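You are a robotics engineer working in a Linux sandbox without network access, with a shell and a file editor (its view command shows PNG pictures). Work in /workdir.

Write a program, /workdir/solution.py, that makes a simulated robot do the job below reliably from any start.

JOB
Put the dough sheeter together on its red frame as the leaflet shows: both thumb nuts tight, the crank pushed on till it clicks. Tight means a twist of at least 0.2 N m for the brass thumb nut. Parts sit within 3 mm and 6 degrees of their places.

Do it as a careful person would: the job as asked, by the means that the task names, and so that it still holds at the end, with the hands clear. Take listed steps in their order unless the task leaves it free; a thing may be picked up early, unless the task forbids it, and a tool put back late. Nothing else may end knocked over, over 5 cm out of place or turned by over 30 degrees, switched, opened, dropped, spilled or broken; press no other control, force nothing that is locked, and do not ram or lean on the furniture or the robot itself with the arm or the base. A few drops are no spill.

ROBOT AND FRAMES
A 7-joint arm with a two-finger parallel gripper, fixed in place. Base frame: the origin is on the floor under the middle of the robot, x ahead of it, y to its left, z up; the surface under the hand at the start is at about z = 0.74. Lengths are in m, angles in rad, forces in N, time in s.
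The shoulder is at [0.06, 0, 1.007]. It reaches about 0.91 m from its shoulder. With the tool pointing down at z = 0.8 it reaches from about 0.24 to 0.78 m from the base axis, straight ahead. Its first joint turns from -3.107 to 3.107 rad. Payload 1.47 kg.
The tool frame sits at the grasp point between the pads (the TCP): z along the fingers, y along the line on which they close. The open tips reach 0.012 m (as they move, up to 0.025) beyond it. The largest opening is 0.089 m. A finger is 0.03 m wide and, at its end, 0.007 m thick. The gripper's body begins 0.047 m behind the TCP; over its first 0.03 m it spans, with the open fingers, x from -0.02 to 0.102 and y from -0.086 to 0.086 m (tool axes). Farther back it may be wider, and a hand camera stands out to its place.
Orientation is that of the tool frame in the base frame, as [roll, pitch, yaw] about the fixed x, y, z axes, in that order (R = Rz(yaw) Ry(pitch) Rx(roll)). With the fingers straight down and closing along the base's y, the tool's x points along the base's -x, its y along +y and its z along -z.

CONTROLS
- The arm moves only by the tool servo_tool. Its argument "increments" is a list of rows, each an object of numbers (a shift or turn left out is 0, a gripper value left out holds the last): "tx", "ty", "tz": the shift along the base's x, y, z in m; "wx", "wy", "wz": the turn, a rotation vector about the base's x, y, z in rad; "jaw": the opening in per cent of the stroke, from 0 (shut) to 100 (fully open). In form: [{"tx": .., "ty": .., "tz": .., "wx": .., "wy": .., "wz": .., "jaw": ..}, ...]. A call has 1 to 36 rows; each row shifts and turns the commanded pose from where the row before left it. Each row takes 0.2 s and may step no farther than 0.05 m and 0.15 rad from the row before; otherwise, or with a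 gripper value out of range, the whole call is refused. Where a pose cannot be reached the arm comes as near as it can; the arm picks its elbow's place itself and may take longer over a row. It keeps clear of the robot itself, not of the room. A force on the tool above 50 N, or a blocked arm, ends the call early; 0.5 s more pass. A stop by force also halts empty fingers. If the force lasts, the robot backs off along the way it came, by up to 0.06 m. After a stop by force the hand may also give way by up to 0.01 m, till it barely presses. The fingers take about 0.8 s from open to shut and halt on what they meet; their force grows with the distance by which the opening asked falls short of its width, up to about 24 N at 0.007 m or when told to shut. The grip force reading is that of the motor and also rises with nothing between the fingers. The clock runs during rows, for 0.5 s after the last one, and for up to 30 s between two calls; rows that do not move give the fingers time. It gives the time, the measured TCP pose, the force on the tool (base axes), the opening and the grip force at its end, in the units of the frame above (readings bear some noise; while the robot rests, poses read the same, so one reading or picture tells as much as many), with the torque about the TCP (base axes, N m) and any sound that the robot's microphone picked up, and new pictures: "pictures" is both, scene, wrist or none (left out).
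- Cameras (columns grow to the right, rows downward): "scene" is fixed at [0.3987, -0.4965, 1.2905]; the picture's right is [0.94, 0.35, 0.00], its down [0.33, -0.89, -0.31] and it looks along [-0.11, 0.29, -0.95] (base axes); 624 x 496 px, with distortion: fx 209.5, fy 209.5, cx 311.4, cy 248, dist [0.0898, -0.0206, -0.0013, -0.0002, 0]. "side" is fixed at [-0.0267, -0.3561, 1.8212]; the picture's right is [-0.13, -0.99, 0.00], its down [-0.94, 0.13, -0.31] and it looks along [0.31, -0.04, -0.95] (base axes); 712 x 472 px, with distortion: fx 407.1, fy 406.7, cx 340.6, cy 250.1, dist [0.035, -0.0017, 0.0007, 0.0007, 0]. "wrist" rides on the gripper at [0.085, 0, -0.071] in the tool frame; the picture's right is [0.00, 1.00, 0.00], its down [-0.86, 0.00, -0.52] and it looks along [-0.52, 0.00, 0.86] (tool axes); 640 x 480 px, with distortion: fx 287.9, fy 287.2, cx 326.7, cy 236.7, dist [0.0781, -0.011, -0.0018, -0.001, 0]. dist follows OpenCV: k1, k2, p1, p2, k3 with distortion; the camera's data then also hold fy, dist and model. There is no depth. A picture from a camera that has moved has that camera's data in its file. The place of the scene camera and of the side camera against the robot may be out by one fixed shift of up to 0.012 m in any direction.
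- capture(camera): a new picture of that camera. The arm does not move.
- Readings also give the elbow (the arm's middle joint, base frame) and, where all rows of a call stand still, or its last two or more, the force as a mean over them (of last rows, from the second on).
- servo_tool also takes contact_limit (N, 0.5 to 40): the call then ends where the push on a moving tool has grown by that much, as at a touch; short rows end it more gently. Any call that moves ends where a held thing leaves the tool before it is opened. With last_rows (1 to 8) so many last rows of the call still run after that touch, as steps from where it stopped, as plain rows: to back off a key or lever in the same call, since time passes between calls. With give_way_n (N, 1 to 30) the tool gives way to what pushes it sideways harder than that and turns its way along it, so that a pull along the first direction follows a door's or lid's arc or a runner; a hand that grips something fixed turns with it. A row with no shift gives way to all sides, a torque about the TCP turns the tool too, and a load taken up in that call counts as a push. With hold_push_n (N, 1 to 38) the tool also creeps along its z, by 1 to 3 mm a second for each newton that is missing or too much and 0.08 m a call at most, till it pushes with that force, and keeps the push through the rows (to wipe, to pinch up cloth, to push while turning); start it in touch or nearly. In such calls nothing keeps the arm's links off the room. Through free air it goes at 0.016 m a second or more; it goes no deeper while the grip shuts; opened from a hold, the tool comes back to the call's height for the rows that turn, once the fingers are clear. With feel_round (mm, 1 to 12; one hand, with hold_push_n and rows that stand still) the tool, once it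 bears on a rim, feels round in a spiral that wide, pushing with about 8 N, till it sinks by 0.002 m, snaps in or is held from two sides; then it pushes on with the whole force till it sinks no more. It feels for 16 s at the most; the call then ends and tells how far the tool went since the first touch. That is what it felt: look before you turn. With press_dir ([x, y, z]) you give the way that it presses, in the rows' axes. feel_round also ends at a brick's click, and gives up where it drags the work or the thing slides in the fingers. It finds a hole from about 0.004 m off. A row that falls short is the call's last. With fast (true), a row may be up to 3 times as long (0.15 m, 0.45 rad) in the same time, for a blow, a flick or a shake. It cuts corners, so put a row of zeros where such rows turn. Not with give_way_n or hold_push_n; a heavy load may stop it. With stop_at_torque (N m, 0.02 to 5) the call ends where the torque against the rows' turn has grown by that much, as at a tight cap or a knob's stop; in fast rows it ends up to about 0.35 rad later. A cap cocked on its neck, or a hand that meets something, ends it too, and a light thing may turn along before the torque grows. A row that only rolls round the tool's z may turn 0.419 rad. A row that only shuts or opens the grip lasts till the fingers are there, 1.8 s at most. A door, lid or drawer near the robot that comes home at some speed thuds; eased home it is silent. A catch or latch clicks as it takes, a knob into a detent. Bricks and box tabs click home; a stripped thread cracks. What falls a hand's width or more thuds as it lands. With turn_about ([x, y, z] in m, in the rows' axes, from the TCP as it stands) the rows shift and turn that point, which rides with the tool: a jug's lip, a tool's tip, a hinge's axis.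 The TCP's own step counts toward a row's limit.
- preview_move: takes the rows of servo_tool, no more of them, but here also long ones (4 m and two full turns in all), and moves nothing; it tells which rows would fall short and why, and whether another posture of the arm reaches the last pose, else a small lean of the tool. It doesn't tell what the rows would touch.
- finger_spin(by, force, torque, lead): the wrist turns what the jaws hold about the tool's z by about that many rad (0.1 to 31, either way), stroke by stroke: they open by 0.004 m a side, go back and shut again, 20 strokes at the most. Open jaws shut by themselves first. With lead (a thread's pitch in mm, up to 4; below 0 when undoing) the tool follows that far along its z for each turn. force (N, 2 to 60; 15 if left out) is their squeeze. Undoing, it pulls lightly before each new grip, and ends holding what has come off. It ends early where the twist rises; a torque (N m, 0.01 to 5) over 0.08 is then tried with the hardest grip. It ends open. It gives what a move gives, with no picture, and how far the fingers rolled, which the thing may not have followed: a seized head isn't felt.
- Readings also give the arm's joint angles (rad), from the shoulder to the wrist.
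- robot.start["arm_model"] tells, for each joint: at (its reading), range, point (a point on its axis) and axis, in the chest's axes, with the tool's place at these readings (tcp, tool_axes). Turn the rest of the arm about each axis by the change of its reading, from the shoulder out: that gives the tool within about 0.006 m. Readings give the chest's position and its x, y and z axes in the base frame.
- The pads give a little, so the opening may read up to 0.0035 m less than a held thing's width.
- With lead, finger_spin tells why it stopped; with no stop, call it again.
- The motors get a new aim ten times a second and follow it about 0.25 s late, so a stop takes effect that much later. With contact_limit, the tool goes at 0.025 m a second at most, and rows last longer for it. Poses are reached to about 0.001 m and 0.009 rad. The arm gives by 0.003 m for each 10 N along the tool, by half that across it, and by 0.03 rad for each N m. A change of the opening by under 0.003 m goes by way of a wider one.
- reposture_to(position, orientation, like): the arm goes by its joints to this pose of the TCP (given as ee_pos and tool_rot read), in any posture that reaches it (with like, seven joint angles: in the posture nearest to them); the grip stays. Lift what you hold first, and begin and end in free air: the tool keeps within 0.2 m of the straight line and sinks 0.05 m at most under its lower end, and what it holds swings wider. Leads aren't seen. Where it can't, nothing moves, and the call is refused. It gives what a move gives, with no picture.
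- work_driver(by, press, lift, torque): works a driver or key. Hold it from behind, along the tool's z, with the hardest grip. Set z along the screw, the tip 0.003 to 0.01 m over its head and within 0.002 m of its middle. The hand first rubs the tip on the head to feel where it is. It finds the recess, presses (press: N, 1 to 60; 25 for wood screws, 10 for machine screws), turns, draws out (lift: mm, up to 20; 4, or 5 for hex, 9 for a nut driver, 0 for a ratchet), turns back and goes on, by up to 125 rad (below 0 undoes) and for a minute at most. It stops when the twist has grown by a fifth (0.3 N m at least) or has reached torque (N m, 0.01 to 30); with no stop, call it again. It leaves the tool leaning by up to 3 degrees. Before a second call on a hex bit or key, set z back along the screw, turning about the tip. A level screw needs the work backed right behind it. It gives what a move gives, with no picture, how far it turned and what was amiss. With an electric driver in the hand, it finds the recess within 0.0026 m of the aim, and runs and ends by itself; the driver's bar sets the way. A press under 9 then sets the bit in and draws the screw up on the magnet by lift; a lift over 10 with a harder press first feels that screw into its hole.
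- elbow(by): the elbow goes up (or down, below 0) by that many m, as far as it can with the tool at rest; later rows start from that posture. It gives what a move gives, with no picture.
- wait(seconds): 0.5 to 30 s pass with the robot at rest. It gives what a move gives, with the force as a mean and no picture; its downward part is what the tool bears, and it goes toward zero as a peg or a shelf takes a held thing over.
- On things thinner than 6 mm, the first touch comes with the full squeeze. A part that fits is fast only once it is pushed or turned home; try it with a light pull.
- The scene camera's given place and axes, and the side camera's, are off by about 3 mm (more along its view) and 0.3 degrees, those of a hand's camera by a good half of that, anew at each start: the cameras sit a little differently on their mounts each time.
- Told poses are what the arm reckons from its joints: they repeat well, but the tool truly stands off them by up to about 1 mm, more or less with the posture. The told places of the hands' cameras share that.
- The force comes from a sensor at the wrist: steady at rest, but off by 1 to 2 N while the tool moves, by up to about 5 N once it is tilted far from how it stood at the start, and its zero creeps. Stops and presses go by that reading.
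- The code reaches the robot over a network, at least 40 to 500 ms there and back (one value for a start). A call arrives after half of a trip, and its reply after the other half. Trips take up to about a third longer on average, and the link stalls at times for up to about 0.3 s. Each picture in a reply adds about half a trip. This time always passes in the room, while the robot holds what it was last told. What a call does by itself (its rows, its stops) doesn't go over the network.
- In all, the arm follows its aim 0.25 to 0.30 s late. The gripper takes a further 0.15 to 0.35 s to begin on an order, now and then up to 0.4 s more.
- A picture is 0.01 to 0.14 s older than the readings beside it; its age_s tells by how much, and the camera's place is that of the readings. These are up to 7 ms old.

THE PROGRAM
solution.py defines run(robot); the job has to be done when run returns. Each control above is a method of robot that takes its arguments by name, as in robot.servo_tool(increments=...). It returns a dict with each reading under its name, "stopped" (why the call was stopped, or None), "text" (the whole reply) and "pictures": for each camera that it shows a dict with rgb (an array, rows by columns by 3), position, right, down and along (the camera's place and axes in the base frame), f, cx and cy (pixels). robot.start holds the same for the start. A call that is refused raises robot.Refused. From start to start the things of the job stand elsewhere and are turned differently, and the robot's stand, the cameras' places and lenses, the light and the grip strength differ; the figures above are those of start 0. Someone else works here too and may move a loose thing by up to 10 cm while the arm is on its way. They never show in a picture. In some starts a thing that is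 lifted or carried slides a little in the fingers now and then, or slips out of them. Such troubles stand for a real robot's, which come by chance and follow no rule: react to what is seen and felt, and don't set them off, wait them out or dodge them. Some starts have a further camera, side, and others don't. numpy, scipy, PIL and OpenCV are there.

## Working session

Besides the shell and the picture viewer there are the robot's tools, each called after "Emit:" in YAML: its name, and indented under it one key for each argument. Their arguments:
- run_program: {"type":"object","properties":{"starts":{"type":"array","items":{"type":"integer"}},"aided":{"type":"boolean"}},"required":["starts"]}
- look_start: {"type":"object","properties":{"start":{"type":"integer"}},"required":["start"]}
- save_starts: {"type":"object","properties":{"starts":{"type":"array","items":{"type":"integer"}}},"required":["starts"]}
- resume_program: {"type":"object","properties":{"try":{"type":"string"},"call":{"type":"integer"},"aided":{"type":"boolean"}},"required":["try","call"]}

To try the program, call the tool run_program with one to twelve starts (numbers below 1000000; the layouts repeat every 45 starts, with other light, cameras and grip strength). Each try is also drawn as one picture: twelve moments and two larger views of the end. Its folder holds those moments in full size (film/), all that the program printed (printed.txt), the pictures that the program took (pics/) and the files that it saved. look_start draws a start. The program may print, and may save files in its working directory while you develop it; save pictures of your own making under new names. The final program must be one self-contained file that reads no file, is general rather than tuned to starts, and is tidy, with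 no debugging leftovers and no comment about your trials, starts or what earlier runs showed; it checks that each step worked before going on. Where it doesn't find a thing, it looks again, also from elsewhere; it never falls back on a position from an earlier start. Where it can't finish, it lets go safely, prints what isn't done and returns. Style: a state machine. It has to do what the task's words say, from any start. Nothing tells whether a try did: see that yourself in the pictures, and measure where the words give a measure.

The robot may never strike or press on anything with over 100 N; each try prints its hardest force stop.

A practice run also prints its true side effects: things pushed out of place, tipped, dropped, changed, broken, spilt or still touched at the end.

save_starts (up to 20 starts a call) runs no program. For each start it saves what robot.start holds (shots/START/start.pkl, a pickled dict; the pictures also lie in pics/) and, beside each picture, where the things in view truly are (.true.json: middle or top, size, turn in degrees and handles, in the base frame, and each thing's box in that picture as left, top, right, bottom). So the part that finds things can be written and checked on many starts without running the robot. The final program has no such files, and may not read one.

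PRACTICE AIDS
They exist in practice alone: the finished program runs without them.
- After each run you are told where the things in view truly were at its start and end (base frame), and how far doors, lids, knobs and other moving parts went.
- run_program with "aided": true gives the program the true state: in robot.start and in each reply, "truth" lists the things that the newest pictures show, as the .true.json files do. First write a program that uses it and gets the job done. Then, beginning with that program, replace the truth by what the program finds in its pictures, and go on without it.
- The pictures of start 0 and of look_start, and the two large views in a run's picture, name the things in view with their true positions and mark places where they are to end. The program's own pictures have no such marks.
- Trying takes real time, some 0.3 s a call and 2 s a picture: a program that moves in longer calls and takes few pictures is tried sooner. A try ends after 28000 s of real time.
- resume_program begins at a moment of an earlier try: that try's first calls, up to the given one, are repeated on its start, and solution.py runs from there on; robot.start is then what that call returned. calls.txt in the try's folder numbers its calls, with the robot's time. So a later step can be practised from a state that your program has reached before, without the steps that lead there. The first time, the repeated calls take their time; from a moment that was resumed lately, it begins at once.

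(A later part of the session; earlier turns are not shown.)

```bash
cd /workdir; ls; wc -l src/*.py dv/*.py tmp/*.py; cat build.py; cat src/a_head.py src/b_shape.py
```

```text
__pycache__
build.py
dev.py
dv
geo.py
pics
prog.py
runs
shots
solution.py
src
start0
tmp
   83 src/a_head.py
  105 src/b_shape.py
   88 src/c_models.py
  163 src/e_arm.py
   10 dv/survey.py
   10 tmp/c2.py
   21 tmp/crop.py
   15 tmp/f1.py
    6 tmp/f2.py
   42 tmp/f3.py
   25 tmp/f4.py
   74 tmp/fitdev.py
   20 tmp/g.py
   11 tmp/g2.py
   18 tmp/mont.py
   29 tmp/ortho.py
  720 total
import glob,sys
s=''.join(open(f).read() for f in sorted(glob.glob('/workdir/src/*.py')))
open('/workdir/prog.py','w').write(s)
for f in sys.argv[1:]: s+='\n'+open(f).read()
open('/workdir/solution.py','w').write(s)
"""Assembles the dough sheeter on its red frame, in the order of the leaflet."""
import functools
import itertools

import cv2
import numpy as np
from scipy.spatial import ConvexHull
from scipy.spatial.transform import Rotation

MM = 0.001
TABLE_Z = 0.74
UP = np.array([0.0, 0.0, 1.0])


# ---------------------------------------------------------------- poses

def unit(v):
    v = np.asarray(v, float)
    return v / np.linalg.norm(v)


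def wrap(angle, period=2 * np.pi):
    return (angle + period / 2) % period - period / 2


def pose(position=(0, 0, 0), rotvec=(0, 0, 0)):
    T = np.eye(4)
    T[:3, :3] = cv2.Rodrigues(np.asarray(rotvec, float))[0]
    T[:3, 3] = position
    return T


def shift(x=0.0, y=0.0, z=0.0):
    return pose((x, y, z))


def rot_x(a):
    return pose(rotvec=(a, 0, 0))


def rot_y(a):
    return pose(rotvec=(0, a, 0))


def rot_z(a):
    return pose(rotvec=(0, 0, a))


def inv(T):
    out = np.eye(4)
    out[:3, :3] = T[:3, :3].T
    out[:3, 3] = -T[:3, :3].T @ T[:3, 3]
    return out


def apply(T, points):
    return np.asarray(points, float) @ T[:3, :3].T + T[:3, 3]


def rotvec_of(T):
    return Rotation.from_matrix(T[:3, :3]).as_rotvec()


def twist_of(T):
    return np.r_[T[:3, 3], rotvec_of(T)]


def heading(v):
    return float(np.arctan2(v[1], v[0]))


def adjoint(T):
    """Carries a small (shift, turn) from the axes of T into the outer axes."""
    A = np.zeros((6, 6))
    A[:3, :3] = A[3:, 3:] = T[:3, :3]
    A[:3, 3:] = np.cross(T[:3, 3], T[:3, :3].T).T
    return A


def moved(T, offset):
    out = T.copy()
    out[:3, 3] += offset
    return out


# ---------------------------------------------------------------- solid models

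def box(xs, ys, zs):
    return np.array(list(itertools.product(xs, ys, zs)), float)


def prism(outline, axis, ends):
    return np.array([np.insert(np.array(p, float), axis, e) for p in outline for e in ends])


def rod(axis, middle, profile, sides=28):
    """A turned solid; profile lists (place along the axis, radius)."""
    angles = np.arange(sides) * 2 * np.pi / sides
    ring = np.c_[np.cos(angles), np.sin(angles)]
    return np.vstack([np.insert(middle + r * ring, axis, at, axis=1) for at, r in profile])


def mirrored(solids, *signs):
    return list(solids) + [s * np.array(signs) for s in solids]


class Shape:
    """A union of convex solids (corners in mm), with points along its edges."""

    def __init__(self, solids, spacing=2.0):
        self.solids = [np.asarray(s, float) * MM for s in solids]
        self.corners = np.vstack(self.solids)
        planes, edges, first = [], [], 0
        for solid in self.solids:
            hull = ConvexHull(solid)
            planes.append(np.unique(hull.equations.round(6), axis=0))
            for face, others in enumerate(hull.neighbors):
                for k, other in enumerate(others):
                    a, b = hull.equations[face, :3], hull.equations[other, :3]
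                    if other > face and a @ b < 0.99999:
                        i, j = np.delete(hull.simplices[face], k)
                        count = max(1, round(np.linalg.norm(solid[i] - solid[j]) / MM / spacing))
                        edges += [np.r_[first + i, first + j, (n + 0.5) / count, a, b] for n in range(count)]
            first += len(solid)
        self.planes = np.vstack(planes)
        self.firsts = np.cumsum([0] + [len(p) for p in planes[:-1]])
        edges = np.array(edges)
        start, end = self.corners[edges[:, 0].astype(int)], self.corners[edges[:, 1].astype(int)]
        points = start + (end - start) * edges[:, 2:3]
        tangents = (end - start) / np.linalg.norm(end - start, axis=1, keepdims=True)
        a, b = edges[:, 3:6], edges[:, 6:9]
        angles = (np.arange(24) + 0.5) * np.pi / 12
        filled = np.mean([self.depth(points + 2e-4 * (np.cos(t) * a + np.sin(t) * np.cross(tangents, a))) > -1e-6
                          for t in angles], axis=0)
        smooth = np.sum(a * b, axis=1) > 0.9
        keep = np.where(smooth, filled < 0.55, (np.abs(filled - 0.5) > 0.09) & (filled < 0.9))
        self.edges = edges[keep]
        self.points, self.tangents, self.smooth = points[keep], tangents[keep], smooth[keep]
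        self.side_a, self.side_b = a[keep], b[keep]
        self.low, self.high = self.corners.min(0), self.corners.max(0)
        self.middle = (self.low + self.high) / 2
        self.radius = np.linalg.norm(self.corners - self.middle, axis=1).max()

    def depth(self, points):
        """How deep each point lies in the shape; below 0 outside."""
        heights = self.planes[:, :3] @ points.T + self.planes[:, 3:]
        return -np.maximum.reduceat(heights, self.firsts).min(axis=0)

    def hides(self, points, eye, margin=-1e-4):
        """Which points the shape, grown by margin, hides from the eye."""
        heights = self.planes[:, :3] @ points.T + self.planes[:, 3:] - margin
        rates = self.planes[:, :3] @ (eye - points).T
        rates[np.abs(rates) < 1e-12] = 1e-12
        cuts = -heights / rates
        enter = np.maximum.reduceat(np.where(rates < 0, cuts, 0.0), self.firsts)
        leave = np.minimum.reduceat(np.where(rates > 0, cuts, 1.0), self.firsts)
        return (np.maximum(enter, 0) < np.minimum(leave, 1)).any(axis=0)

    def edges_seen(self, eye):
        """The indices of the edge points that show from the eye."""
        rays = eye - self.points
        a, b = np.sum(rays * self.side_a, axis=1) > 0, np.sum(rays * self.side_b, axis=1) > 0
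        index = np.flatnonzero(np.where(self.smooth, a != b, a | b))
        return index[~self.hides(self.points[index], eye)]

    def probes(self):
        """A thinned set of surface points, for clearance tests."""
        points = np.vstack([self.corners, self.points])
        return points[np.unique(np.round(points / 0.004), axis=0, return_index=True)[1]]


def gap(shape_a, pose_a, shape_b, pose_b, limit=0.02):
    """About the least distance between two placed shapes, up to limit."""
    between = inv(pose_b) @ pose_a
    if np.linalg.norm(apply(between, shape_a.middle) - shape_b.middle) > shape_a.radius + shape_b.radius + limit:
        return limit
    least = limit
    for mover, other, T in ((shape_a, shape_b, between), (shape_b, shape_a, inv(between))):
        points = apply(T, mover.probes)
        near = np.all((points > other.low - limit) & (points < other.high + limit), axis=1)
        if near.any():
            least = min(least, -other.depth(points[near]).max())
    return least


def lowest(shape, T):
    return apply(T, shape.corners)[:, 2].min()
```

```bash
cd /workdir; cat src/c_models.py src/e_arm.py; cat dv/survey.py
```

```text
def frame_solids():
    post = prism([(12.6, 43.8), (33.9, 43.8), (33.9, 116), (15.1, 116), (12.6, 111)], 0, (74.1, 85.9))
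    fence = (11.8, 18.4)
    quarter = [post, box((65.8, 68.5), (19.3, 81), fence), box((52.3, 65.8), (19.3, 21.9), fence),
               box((52.3, 65.8), (78.3, 81), fence)]
    half = mirrored(quarter, 1, -1, 1) + [
        box((74.1, 85.9), (-33.9, 33.9), (11.8, 43.8)), box((56.7, 59.4), (-13.7, 13.7), fence),
        rod(2, (80, -23), [(116, 3), (138.7, 3), (139.6, 2.2)], 16)]
    return mirrored(half, -1, -1, 1) + [box((-109.6, 109.6), (-87.7, 87.7), (0, 11.8))]


def block_solids(height, notch_below):
    """An H-shaped block that rides on the posts, with a half-round notch on top."""
    angles = np.linspace(0, np.pi / 2, 5)
    ys, deep = 5.5 * np.sin(angles), 5.5 * np.cos(angles)
    top, foot = height - 0.1 - deep, 0.1 + deep * notch_below
    zs = (0.1, height - 0.1)
    half = [prism([(ys[i], foot[i]), (ys[i + 1], foot[i + 1]), (ys[i + 1], top[i + 1]), (ys[i], top[i])],
                  0, (-10.55, 10.55)) for i in range(4)]
    half += [box((-10.55, 10.55), (5.5, 12), zs)] + mirrored([box((6.67, 10.55), (12, 16.9), zs)], -1, 1, 1)
    return mirrored(half, 1, -1, 1)


def tray_solids():
    walls = [box((-55, 55), (14.9, 17), (0, 17.9)), box((52.9, 55), (-14.9, 14.9), (0, 17.9))]
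    return mirrored(walls, -1, -1, 1) + [box((-52.9, 52.9), (-14.9, 14.9), (0, 2))]


def roller_solids(drive):
    solids = [rod(0, (0, 0), [(-a, r), (b, r)], 24) for a, b, r in
              ((59.5, 59.5, 15), (67.4, 67.4, 8), (93.6, 99.6 if drive else 93.6, 5))]
    return solids + [rod(0, (0, 0), [(99.6, 3.7), (115.4, 3.7)], 24)] * drive


def rest_solids():
    chocks = [box((44, 54), ys, (8, 15)) for ys in ((16, 22), (50, 56))]
    return [box((-59.5, 59.5), (-65.5, 65.5), (0, 8))] + mirrored(mirrored(chocks, -1, 1, 1), 1, -1, 1)


def table_solids():
    return mirrored([box((62.3, 64.4), (-26.8, 26.8), (0, 82.3))], -1, 1, 1) + [
        box((-62.3, 62.3), (-26.5, 26.5), (50.6, 65.4))]


def bridge_solids():
    hole = rod(2, (80, -23), [(7.8, 3.6), (8.05, 3.6)], 12)
    return [box((-93.8, 93.8), (-31.9, 31.9), (0, 7.8)), box((-34, 34), (-7.9, 7.9), (7.8, 29.8))] + mirrored(
        [hole], -1, -1, 1)


def nut_solids():
    return [rod(2, (0, 0), [(5.9, 12.85), (15.9, 12.85)], 32), rod(2, (0, 0), [(0, 8), (5.9, 8)], 20),
            rod(2, (0, 0), [(15.9, 3.45), (16.15, 3.45)], 16)]


def crank_solids():
    """The hub's socket opens downward at the origin."""
    return [rod(2, (0, 0), [(0, 10.8), (16.3, 10.8)]), rod(2, (40.2, 0), [(0, 10), (16.3, 10)]),
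            box((-9.6, 50.3), (-9.3, 9.3), (16.3, 25.4)),
            rod(2, (40.2, 0), [(25.4, 6.5), (30, 8.8), (57.5, 9.05), (61.9, 6.1)])]


def fingertip(opening):
    """How far the tips reach beyond the tool's origin at this opening."""
    return float(np.interp(opening, [0.02, 0.035, 0.045, 0.062, 0.075, 0.089],
                           [0.025, 0.0242, 0.023, 0.0199, 0.0166, 0.0122]))


@functools.cache
def hand_shape(opening_mm):
    """The fingers, the gripper's body, the camera and the wrist, in tool axes."""
    pad, tip = opening_mm / 2, fingertip(opening_mm * MM) / MM
    outline = [(-11, tip), (11, tip), (15, tip - 4), (15, tip - 43), (-15, tip - 43), (-15, tip - 4)]
    elbow = min(pad + 44, 86)
    finger = [prism(outline, 1, (pad, pad + 6.8)), box((-9, 9), (pad + 6.8, pad + 13), (tip - 43, tip - 19)),
              prism([(pad, tip - 42), (pad + 16, tip - 41), (elbow, tip - 66), (elbow, -80), (35, -95),
                     (10, -70)], 0, (-17, 17))]
    body = np.vstack([box((-20, 20), (-36, 36), (-45,)), box((-40, 40), (-52, 52), (-110, -150))])
    return Shape(mirrored(finger, 1, -1, 1) + [
        body, box((66, 102), (-25, 25), (-97, -55)), box((-56, -34), (-26, 26), (-128, -72)),
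        prism([(30, -130), (40, -130), (80, -88), (70, -84)], 1, (-6, 6)),
        rod(2, (0, 0), [(-290, 55), (-150, 50)], 8)], spacing=5)


def hand_at(opening):
    return hand_shape(int(round(opening / MM)))


# ---------------------------------------------------------------- the arm

FULL_OPENING = 0.089
DOWN = rot_x(np.pi)


class Trouble(Exception):
    """A step did not go as planned."""


class Dropped(Trouble):
    """The part left the fingers."""


class Kinematics:
    """The arm's chain, for many postures at once."""

    def __init__(self, start):
        model = start["arm_model"]
        chest = pose(start["chest position"])
        chest[:3, :3] = np.array(start["chest axes"]).T
        self.zero = np.array(model["at"])
        self.points = apply(chest, model["point"])
        self.axes = np.array([chest[:3, :3] @ unit(a) for a in model["axis"]])
        self.tool = pose(model["tcp"])
        self.tool[:3, :3] = Rotation.from_matrix(np.array(model["tool_axes"]).T).as_matrix()
        self.tool = chest @ self.tool
        self.shoulder = self.points[0]
        self.limits = np.array(model["range"]) + [0.12, -0.12]
        self.limits[3, 0] = 0.72

    def forward(self, q):
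        """The tool's poses, and each joint's place and axis."""
        T = np.tile(np.eye(4), (len(q), 1, 1))
        link = T.copy()
        points, axes = [], []
        for j in range(7):
            points.append(T[:, :3, :3] @ self.points[j] + T[:, :3, 3])
            axes.append(T[:, :3, :3] @ self.axes[j])
            link[:, :3, :3] = Rotation.from_rotvec(np.outer(q[:, j] - self.zero[j], self.axes[j])).as_matrix()
            link[:, :3, 3] = self.points[j] - link[:, :3, :3] @ self.points[j]
            T = T @ link
        return T @ self.tool, np.stack(points, axis=1), np.stack(axes, axis=1)

    def natural(self, targets):
        """A first guess with the elbow up."""
        wrist = targets[:, :3, 3] - 0.25 * targets[:, :3, 2] - self.shoulder
        bearing = np.arctan2(wrist[:, 1], wrist[:, 0])
        side = np.c_[-np.sin(bearing), np.cos(bearing), 0 * bearing]
        q = np.tile([0, 0.3, 0, 1.7, 0, 1.1, 0], (len(targets), 1))
        q[:, 0] = bearing
        q[:, 6] = np.arctan2(-np.sum(targets[:, :3, 0] * side, axis=1), -np.sum(targets[:, :3, 1] * side, axis=1))
        return q

    def solve(self, targets, seeds=None):
        """Joint angles for each pose, and whether they reach it."""
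        targets = np.array(targets)
        q = self.natural(targets) if seeds is None else np.array(seeds, float)
        ease = np.array([1, 1, 0.15, 1, 1, 1, 1])
        for _ in range(30):
            T, points, axes = self.forward(q)
            turn = Rotation.from_matrix(targets[:, :3, :3] @ T[:, :3, :3].transpose(0, 2, 1)).as_rotvec()
            error = np.c_[targets[:, :3, 3] - T[:, :3, 3], 0.3 * turn]
            reached = np.linalg.norm(error, axis=1) < 5e-4
            if reached.all():
                break
            J = np.concatenate([np.cross(axes, T[:, None, :3, 3] - points), 0.3 * axes], axis=2) * ease[:, None]
            square = J.transpose(0, 2, 1) @ J + 1e-4 * np.eye(6)
            step = (J @ np.linalg.solve(square, error[..., None]))[..., 0] * ease
            step *= 0.4 / np.maximum(0.4, np.abs(step).max(axis=1, keepdims=True))
            q = np.clip(q + step, self.limits[:, 0], self.limits[:, 1])
        return q, reached


class Arm:
    """Moves the tool, and keeps the commanded pose and the last readings."""

    def __init__(self, robot):
        self.robot = robot
        self.chain = Kinematics(robot.start)
        self.reply = robot.start
        self.aim = self.tool
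        self.camera_error = np.eye(4)

    @property
    def tool(self):
        T = pose(self.reply["ee_pos"])
        T[:3, :3] = Rotation.from_euler("xyz", self.reply["tool_rot"]).as_matrix()
        return T

    @property
    def joints(self):
        return np.array(self.reply["joint angles"])

    @property
    def opening(self):
        return self.reply["gripper_width"]

    @property
    def force(self):
        return np.array(self.reply.get("mean force", self.reply["wrist_force"]))

    def send(self, rows, **options):
        """Runs rows; tells why they were stopped, or None."""
        self.reply = self.robot.servo_tool(increments=rows, **options)
        return self.reply["stopped"]

    def follow(self, poses, step=0.045, opening=None, still=0, picture=False, **options):
        """Goes through the poses in straight lines; tells why it was stopped, or None."""
        rows, passed, last = [], [self.aim], self.aim
        for target in poses:
            offset, turn = target[:3, 3] - last[:3, 3], rotvec_of(target @ inv(last))
            count = int(np.ceil(max(np.linalg.norm(offset) / step, np.linalg.norm(turn) / 0.145, 1e-6)))
            for _ in range(count):
                rows.append(dict(zip(("tx", "ty", "tz", "wx", "wy", "wz"), (np.r_[offset, turn] / count).tolist())))
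                last = moved(last, offset / count)
                last[:3, :3] = pose(rotvec=turn / count)[:3, :3] @ last[:3, :3]
                passed.append(last)
        rows += [{"tx": 0.0} for _ in range(still)]
        passed += [last] * still
        if opening is not None:
            rows[0]["jaw"] = float(np.clip(100 * opening / FULL_OPENING, 0, 100))
        for first in range(0, len(rows), 36):
            shoot = picture and first + 36 >= len(rows)
            stopped = self.send(rows[first:first + 36], pictures="wrist" if shoot else "none", **options)
            if stopped:
                self.aim = self.nearest(passed[first:first + 37])
                return stopped
        self.aim = last
        return None

    def nearest(self, passed):
        """Where on its way the commanded pose has come to rest."""
        tool = self.tool
        fine = []
        for a, b in zip(passed, passed[1:]):
            turn = rotvec_of(inv(a) @ b)
            fine += [moved(a @ pose(rotvec=turn * s), (b - a)[:3, 3] * s) for s in np.linspace(0, 1, 25)]
        misses = [np.linalg.norm((T - tool)[:3] * [0.05, 0.05, 0.05, 1]) for T in fine]
        return fine[int(np.argmin(misses))] if min(misses) < 0.003 else tool

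    def set_opening(self, opening, picture=False):
        row = {"jaw": float(np.clip(100 * opening / FULL_OPENING, 0, 100))}
        self.send([row], pictures="wrist" if picture else "none")

    def reposture(self, target, like):
        """Goes by the joints; false where the arm finds no way."""
        try:
            self.reply = self.robot.reposture_to(
                position=target[:3, 3].tolist(), like=np.asarray(like).tolist(),
                orientation=Rotation.from_matrix(target[:3, :3]).as_euler("xyz").tolist())
        except self.robot.Refused:
            return False
        self.aim = self.tool if self.reply["stopped"] else target
        return not self.reply["stopped"]

    def view(self):
        """The hand camera's picture of the present pose."""
        if "wrist" not in self.reply["pictures"]:
            self.follow([], still=1, picture=True)
        return View(self.reply["pictures"]["wrist"], self.camera_error, self.tool, self.opening)
import pickle
def run(robot):
    arm=Arm(robot); log=[]
    def P(az,r,z,tilt): return moved(rot_z(az)@shift(r,0,z)@rot_y(-tilt)@DOWN,[0.06,0,0])
    azs=np.radians([45,15,-15,-45,-78])
    T=P(azs[0],0.50,1.07,0.45); q,ok=arm.chain.solve([T]); print(q,ok,arm.reposture(T,q[0]),arm.reply['joint angles'])
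    for az in azs:
        print(arm.follow([P(az,0.50,1.07,0.45)],still=2,picture=True),arm.reply['joint angles'])
        log.append(arm.reply)
    pickle.dump((robot.start,log),open('survey.pkl','wb'))
```

```bash
cd /workdir; cat tmp/fitdev.py; cat geo.py dev.py; ls runs shots shots/0 shots/0/pics
```

```text
import sys; sys.path.insert(0,'/workdir'); sys.path.insert(0,'/workdir/tmp')
import json,glob,re
for f in ['a_head','b_shape']: exec(open(f'/workdir/src/{f}.py').read())
class V:
    def __init__(s,f):
        p=json.load(open(f[:-4]+'.json')); rgb=cv2.imread(f)[...,::-1]
        s.K=np.array([[p['f'],0,p['cx']],[0,p['fy'],p['cy']],[0,0,1]]); s.name=f[-13:-10]
        mx,my=cv2.initUndistortRectifyMap(s.K,np.array(p['dist'],float),None,s.K,rgb.shape[1::-1],cv2.CV_32F)
        s.rgb=cv2.remap(rgb,mx,my,cv2.INTER_CUBIC); s.im=cv2.GaussianBlur(s.rgb.astype(np.float32),(0,0),0.5)
        s.ok=cv2.erode(((mx>1)&(mx<638)&(my>1)&(my<470)).astype(np.uint8),np.ones((7,7)))
        R=np.array([p['right'],p['down'],p['along']]).T; u,_,vt=np.linalg.svd(R)
        s.T=np.eye(4); s.T[:3,:3]=u@vt; s.T[:3,3]=p['position']
        fing=np.zeros((480,640),np.uint8)
        for poly in ([(0,430),(95,370),(170,280),(215,280),(228,345),(185,480),(0,480)],[(640,420),(560,365),(490,280),(442,280),(430,345),(470,480),(640,480)]): cv2.fillPoly(fing,[np.array(poly)],1)
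        s.ok[fing>0]=0
    def px(s,X): return X[:,:2]/X[:,2:]*[s.K[0,0],s.K[1,1]]+s.K[:2,2]
def search(v,uv,n,reach):
    st=np.arange(-reach-1.5,reach+1.51,0.5); t=n[:,::-1]*[-1,1]
    prof=0
    for k in (-1.5,0,1.5):
        q=(uv[:,None]+n[:,None]*st[None,:,None]+k*t[:,None]).astype(np.float32)
        prof=prof+cv2.remap(v.im,q[...,0],q[...,1],cv2.INTER_CUBIC)/3
    g=np.linalg.norm(prof[:,2:]-prof[:,:-2],axis=2); st=st[1:-1]
    pk=(g[:,1:-1]>=g[:,:-2])&(g[:,1:-1]>=g[:,2:])
    sc=np.where(pk,np.minimum(g[:,1:-1],25)*np.exp(-0.5*(st[1:-1]/(0.7*reach))**2),0)
    k=sc.argmax(1)+1; r=np.arange(len(k)); a,b,c=g[r,k-1],g[r,k],g[r,k+1]
    off=st[k]+0.25*(a-c)/np.minimum(a-2*b+c,-1e-6)
    return off,np.where(sc.max(1)>0,b,0)
def dimfit(build,par,T,views,hand=np.eye(4),free_hand=False,spacing=2.0,reaches=(6,5,4,3,3,2,2,2,1.5,1.5),fixed=(),sig=(9,9,0.0001,.001,.001,9),vs=0.0003,psig=3):
    par=dict(par); keys=[k for k in par if k not in fixed]; p0=dict(par); nv=len(views); D=[np.eye(4) for _ in views]; T0=T.copy()
    for it,reach in enumerate(reaches):
        S=Shape(build(par),spacing); n=len(keys); N=n+12+6*nv
        dP=[]
        for k in keys:
            q=dict(par); q[k]+=0.01; d=(np.vstack(build(q))*MM-S.corners)/0.01
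            dP.append(d[S.edges[:,0].astype(int)]*(1-S.edges[:,2:3])+d[S.edges[:,1].astype(int)]*S.edges[:,2:3])
        dP=np.array(dP).reshape(n,len(S.points),3)
        H=np.zeros((N,N)); g=np.zeros(N); res=[]
        for vi,v in enumerate(views):
            C=inv(v.T@hand@D[vi])@T; idx=S.edges_seen(inv(C)[:3,3]); X=apply(C,S.points[idx]); uv=v.px(X)
            ok=(X[:,2]>0.02)&(uv[:,0]>5)&(uv[:,0]<634)&(uv[:,1]>5)&(uv[:,1]<474); idx,X,uv=idx[ok],X[ok],uv[ok]
            ok=v.ok[uv[:,1].astype(int),uv[:,0].astype(int)]>0; idx,X,uv=idx[ok],X[ok],uv[ok]
            if len(idx)==0: continue
            tt=v.px(X+1e-4*S.tangents[idx]@C[:3,:3].T)-uv; tt/=np.linalg.norm(tt,axis=1,keepdims=True); nn=tt[:,::-1]*[1,-1]
            off,mag=search(v,uv,nn,reach)
            w=np.clip((mag-3)/10,0,1)/(1+(off/(0.35*reach))**2)
            f=v.K[0,0]; gc=np.c_[nn*f/X[:,2:],-f*np.sum(nn*X[:,:2],1)/X[:,2]**2]; go=gc@C[:3,:3]
            J=np.zeros((len(idx),N)); J[:,:n]=np.einsum('kij,ij->ik',dP[:,idx],go)
            J[:,n:n+6]=np.c_[go,np.cross(S.points[idx],go)]
            J[:,n+6:n+12]=J[:,n+12+6*vi:n+18+6*vi]=-np.c_[gc,np.cross(X,gc)]
            H+=J.T@(J*w[:,None]); g+=J.T@(w*off); res.append(off[mag>8]); v.dbg=(uv,nn,off,mag)
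        s=np.r_[[psig if it>=2 else 1e-4]*n,sig,([0.003]*3+[0.005]*3) if free_hand else [1e-7]*6,([vs]*3+[vs*2]*3)*nv]
        x=np.r_[[par[k]-p0[k] for k in keys],twist_of(inv(T0)@T),twist_of(hand)*free_hand,np.concatenate([twist_of(d) for d in D])]
        H+=np.diag(1/s**2); d=np.linalg.solve(H,g-x/s**2)
        for i,k in enumerate(keys): par[k]+=d[i]
        T=T@pose(d[n:n+3],d[n+3:n+6]); hand=hand@pose(d[n+6:n+9],d[n+9:n+12])
        D=[D[i]@pose(d[n+12+6*i:n+15+6*i],d[n+15+6*i:n+18+6*i]) for i in range(nv)]
    sd=np.sqrt(np.diag(np.linalg.inv(H)))
    print(' '.join(f'{k}={par[k]:.2f}({sd[i]:.2f})' for i,k in enumerate(keys)))
    print('pose',T[:3,3].round(4),np.degrees(rotvec_of(T)).round(2),'med res',np.median(np.abs(np.concatenate(res))).round(2),'hand mm',(twist_of(hand)*1000).round(2))
    print('view rms mm/mrad',np.sqrt(np.mean([twist_of(d)**2 for d in D],0)).round(5)*1000)
    return par,T,hand
def show(views,out='/workdir/tmp/a.png',S=640,cols=3):
    ims=[]
    for v in views:
        uv,nn,off,mag=v.dbg; lo,hi=uv.min(0)-6,uv.max(0)+6; k=S/max(hi-lo); c=(lo+hi)/2
        M=np.array([[-k,0,S/2+k*c[0]],[0,-k,S/2+k*c[1]]]); im=cv2.warpAffine(v.rgb,M,(S,S),flags=cv2.INTER_CUBIC)
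        for p,o,m in zip(uv,off,mag):
            q=M[:,:2]@p+M[:,2]; cv2.circle(im,(int(q[0]*16),int(q[1]*16)),18,(0,255,0) if abs(o)<0.7 and m>5 else (0,255,255),-1,cv2.LINE_AA,4)
        cv2.putText(im,v.name,(5,25),0,0.8,(255,255,0),2); ims.append(im)
    while len(ims)%cols: ims.append(ims[0]*0)
    cv2.imwrite(out,np.vstack([np.hstack(ims[i:i+cols]) for i in range(0,len(ims),cols)])[...,::-1])
def onT(x,y,yaw,z=0.74): return pose((x,y,z),(0,0,np.radians(yaw)))
def files(run): return sorted(glob.glob(f'/workdir/runs/{run}/pics/*wrist.png'))[1:]
import numpy as np, cv2, json, pickle
from scipy.spatial.transform import Rotation as Rot
def unit(v):
    v=np.asarray(v,float); return v/np.linalg.norm(v)
class Cam:
    def __init__(s,p):
        s.c=np.array(p['position'],float)
        R=np.array([p['right'],p['down'],p['along']],float)
        u,_,vt=np.linalg.svd(R); s.R=u@vt
        s.K=np.array([[p['f'],0,p['cx']],[0,p.get('fy',p['f']),p['cy']],[0,0,1]])
        s.d=np.array(p.get('dist',[0]*5),float)
        s.rgb=p.get('rgb')
    def proj(s,P):
        P=np.atleast_2d(np.asarray(P,float)); q=(P-s.c)@s.R.T
        x=q[:,0]/q[:,2]; y=q[:,1]/q[:,2]; r=x*x+y*y; k1,k2,p1,p2,k3=s.d
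        g=1+r*(k1+r*(k2+r*k3))
        return np.c_[(x*g+2*p1*x*y+p2*(r+2*x*x))*s.K[0,0]+s.K[0,2],(y*g+p1*(r+2*y*y)+2*p2*x*y)*s.K[1,1]+s.K[1,2]]
    def ray(s,uv):
        uv=np.asarray(uv,float).reshape(-1,1,2)
        n=cv2.undistortPointsIter(uv,s.K,s.d,None,None,(3,30,1e-9)).reshape(-1,2)
        d=np.c_[n,np.ones(len(n))]@s.R
        return d/np.linalg.norm(d,axis=1,keepdims=True)
    def onz(s,uv,z):
        d=s.ray(uv); return s.c+d*((z-s.c[2])/d[:,2:3])
def load(path):
    p=json.load(open(path+'.json')); p['rgb']=cv2.imread(path+'.png')[...,::-1].copy(); return Cam(p)
def tri(cams,uvs):
    A=np.zeros((3,3));b=np.zeros(3)
    for c,uv in zip(cams,uvs):
        d=c.ray(uv)[0]; M=np.eye(3)-np.outer(d,d); A+=M; b+=M@c.c
    return np.linalg.solve(A,b)
import numpy as np
from geo import *
R0=np.array([[-1.,0,0],[0,1,0],[0,0,-1]])
CAMP=np.array([0.085,0,-0.071])
a=np.arctan2(0.5165,0.8563)
CAMR=np.array([[0,1,0],[-np.cos(a),0,-np.sin(a)],[-np.sin(a),0,np.cos(a)]]).T # columns right,down,along in tool
def Rz(t): return Rot.from_rotvec([0,0,t]).as_matrix()
def Ry(t): return Rot.from_rotvec([0,t,0]).as_matrix()
def Rx(t): return Rot.from_rotvec([t,0,0]).as_matrix()
class Arm:
    def __init__(s,robot):
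        s.r=robot; s.last=robot.start
    @property
    def p(s): return np.array(s.last['ee_pos'])
    @property
    def R(s): return Rot.from_euler('xyz',s.last['tool_rot']).as_matrix()
    def rows(s,p,R,step=0.045,ang=0.14,jaw=None):
        dp=np.array(p)-s.p; w=Rot.from_matrix(R@s.R.T).as_rotvec()
        n=max(1,int(np.ceil(max(np.linalg.norm(dp)/step,np.linalg.norm(w)/ang))))
        row=dict(zip(['tx','ty','tz','wx','wy','wz'],map(float,np.r_[dp,w]/n)))
        if jaw is not None: row['jaw']=jaw
        return [dict(row) for _ in range(n)]
    def go(s,p,R=None,pictures='none',step=0.045,jaw=None,still=0,**k):
        if R is None: R=s.R
        rows=s.rows(p,R,step=step,jaw=jaw)+[{'tx':0}]*still
        while rows:
            s.last=s.r.servo_tool(increments=rows[:36],pictures=pictures if len(rows)<=36 else 'none',**k); rows=rows[36:]
            if s.last['stopped']: break
        print('go',np.round(p,4),'err',np.round(s.p-p,4),np.round(Rot.from_matrix(R@s.R.T).magnitude(),4),s.last['stopped'],s.last['joint angles'],s.last['t'])
        return s.last
    def rep(s,p,R,like=None):
        k={} if like is None else dict(like=list(map(float,like)))
        s.last=s.r.reposture_to(position=list(map(float,p)),orientation=list(map(float,Rot.from_matrix(R).as_euler('xyz'))),**k)
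        print('rep',np.round(p,4),'err',np.round(s.p-p,4),s.last['stopped'],s.last['joint angles'],s.last['t'])
def campose(target,dist,az,tilt):
    """camera looks at target, horizontally toward az, tilt from the vertical"""
    R=Rz(az)@Ry(-(tilt-a))@R0
    al=R@CAMR[:,2]
    c=np.array(target)-al*dist
    return c-R@CAMP,R
class Kin:
    def __init__(s,start):
        m=start['arm_model']; s.q0=np.array(m['at']); s.rng=np.array(m['range'])
        C=np.array(start['chest axes']).T; c=np.array(start['chest position'])
        s.pt=np.array(m['point'])@C.T+c; s.ax=np.array([unit(x) for x in m['axis']])@C.T
        s.tcp=C@np.array(m['tcp'])+c; s.Rt=C@np.array(m['tool_axes']).T
    def fk(s,q):
        R=np.eye(3); t=np.zeros(3); P=[];A=[]
        for i in range(7):
            P.append(R@s.pt[i]+t); A.append(R@s.ax[i])
            Ri=cv2.Rodrigues(s.ax[i]*(q[i]-s.q0[i]))[0]
            t=R@(s.pt[i]-Ri@s.pt[i])+t; R=R@Ri
        return R@s.tcp+t,R@s.Rt,np.array(P),np.array(A)
    def ik(s,p,R,q=None):
        az=np.arctan2(p[1],p[0]-0.06)
        if q is None:
            yaw=np.arctan2(R[1,0],R[0,0])
            q=np.array([az,0.2,0,1.5,0,1.3,(az-yaw+np.pi)%(2*np.pi)-np.pi])
        q=np.array(q,float)
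        for _ in range(100):
            t,Q,P,A=s.fk(q)
            e=np.r_[p-t,0.3*Rot.from_matrix(R@Q.T).as_rotvec()]
            if np.linalg.norm(e)<1e-5: break
            J=np.r_[np.cross(A,t-P).T,0.3*A.T]
            d=J.T@np.linalg.solve(J@J.T+1e-4*np.eye(6),e)
            q=np.clip(q+d*min(1,0.3/np.abs(d).max()),s.rng[:,0],s.rng[:,1])
        return q,np.linalg.norm(e)
runs:
002_start1
003_start1
004_start0
005_start0
006_start0

shots:
0
1
10
11
12
13
14
15
16
17
18
19
2
3
4
5
6
7
8
9

shots/0:
pics
start.pkl

shots/0/pics:
000_scene.json
000_scene.png
000_scene.true.json
000_side.json
000_side.png
000_side.true.json
000_wrist.json
000_wrist.png
000_wrist.true.json
```

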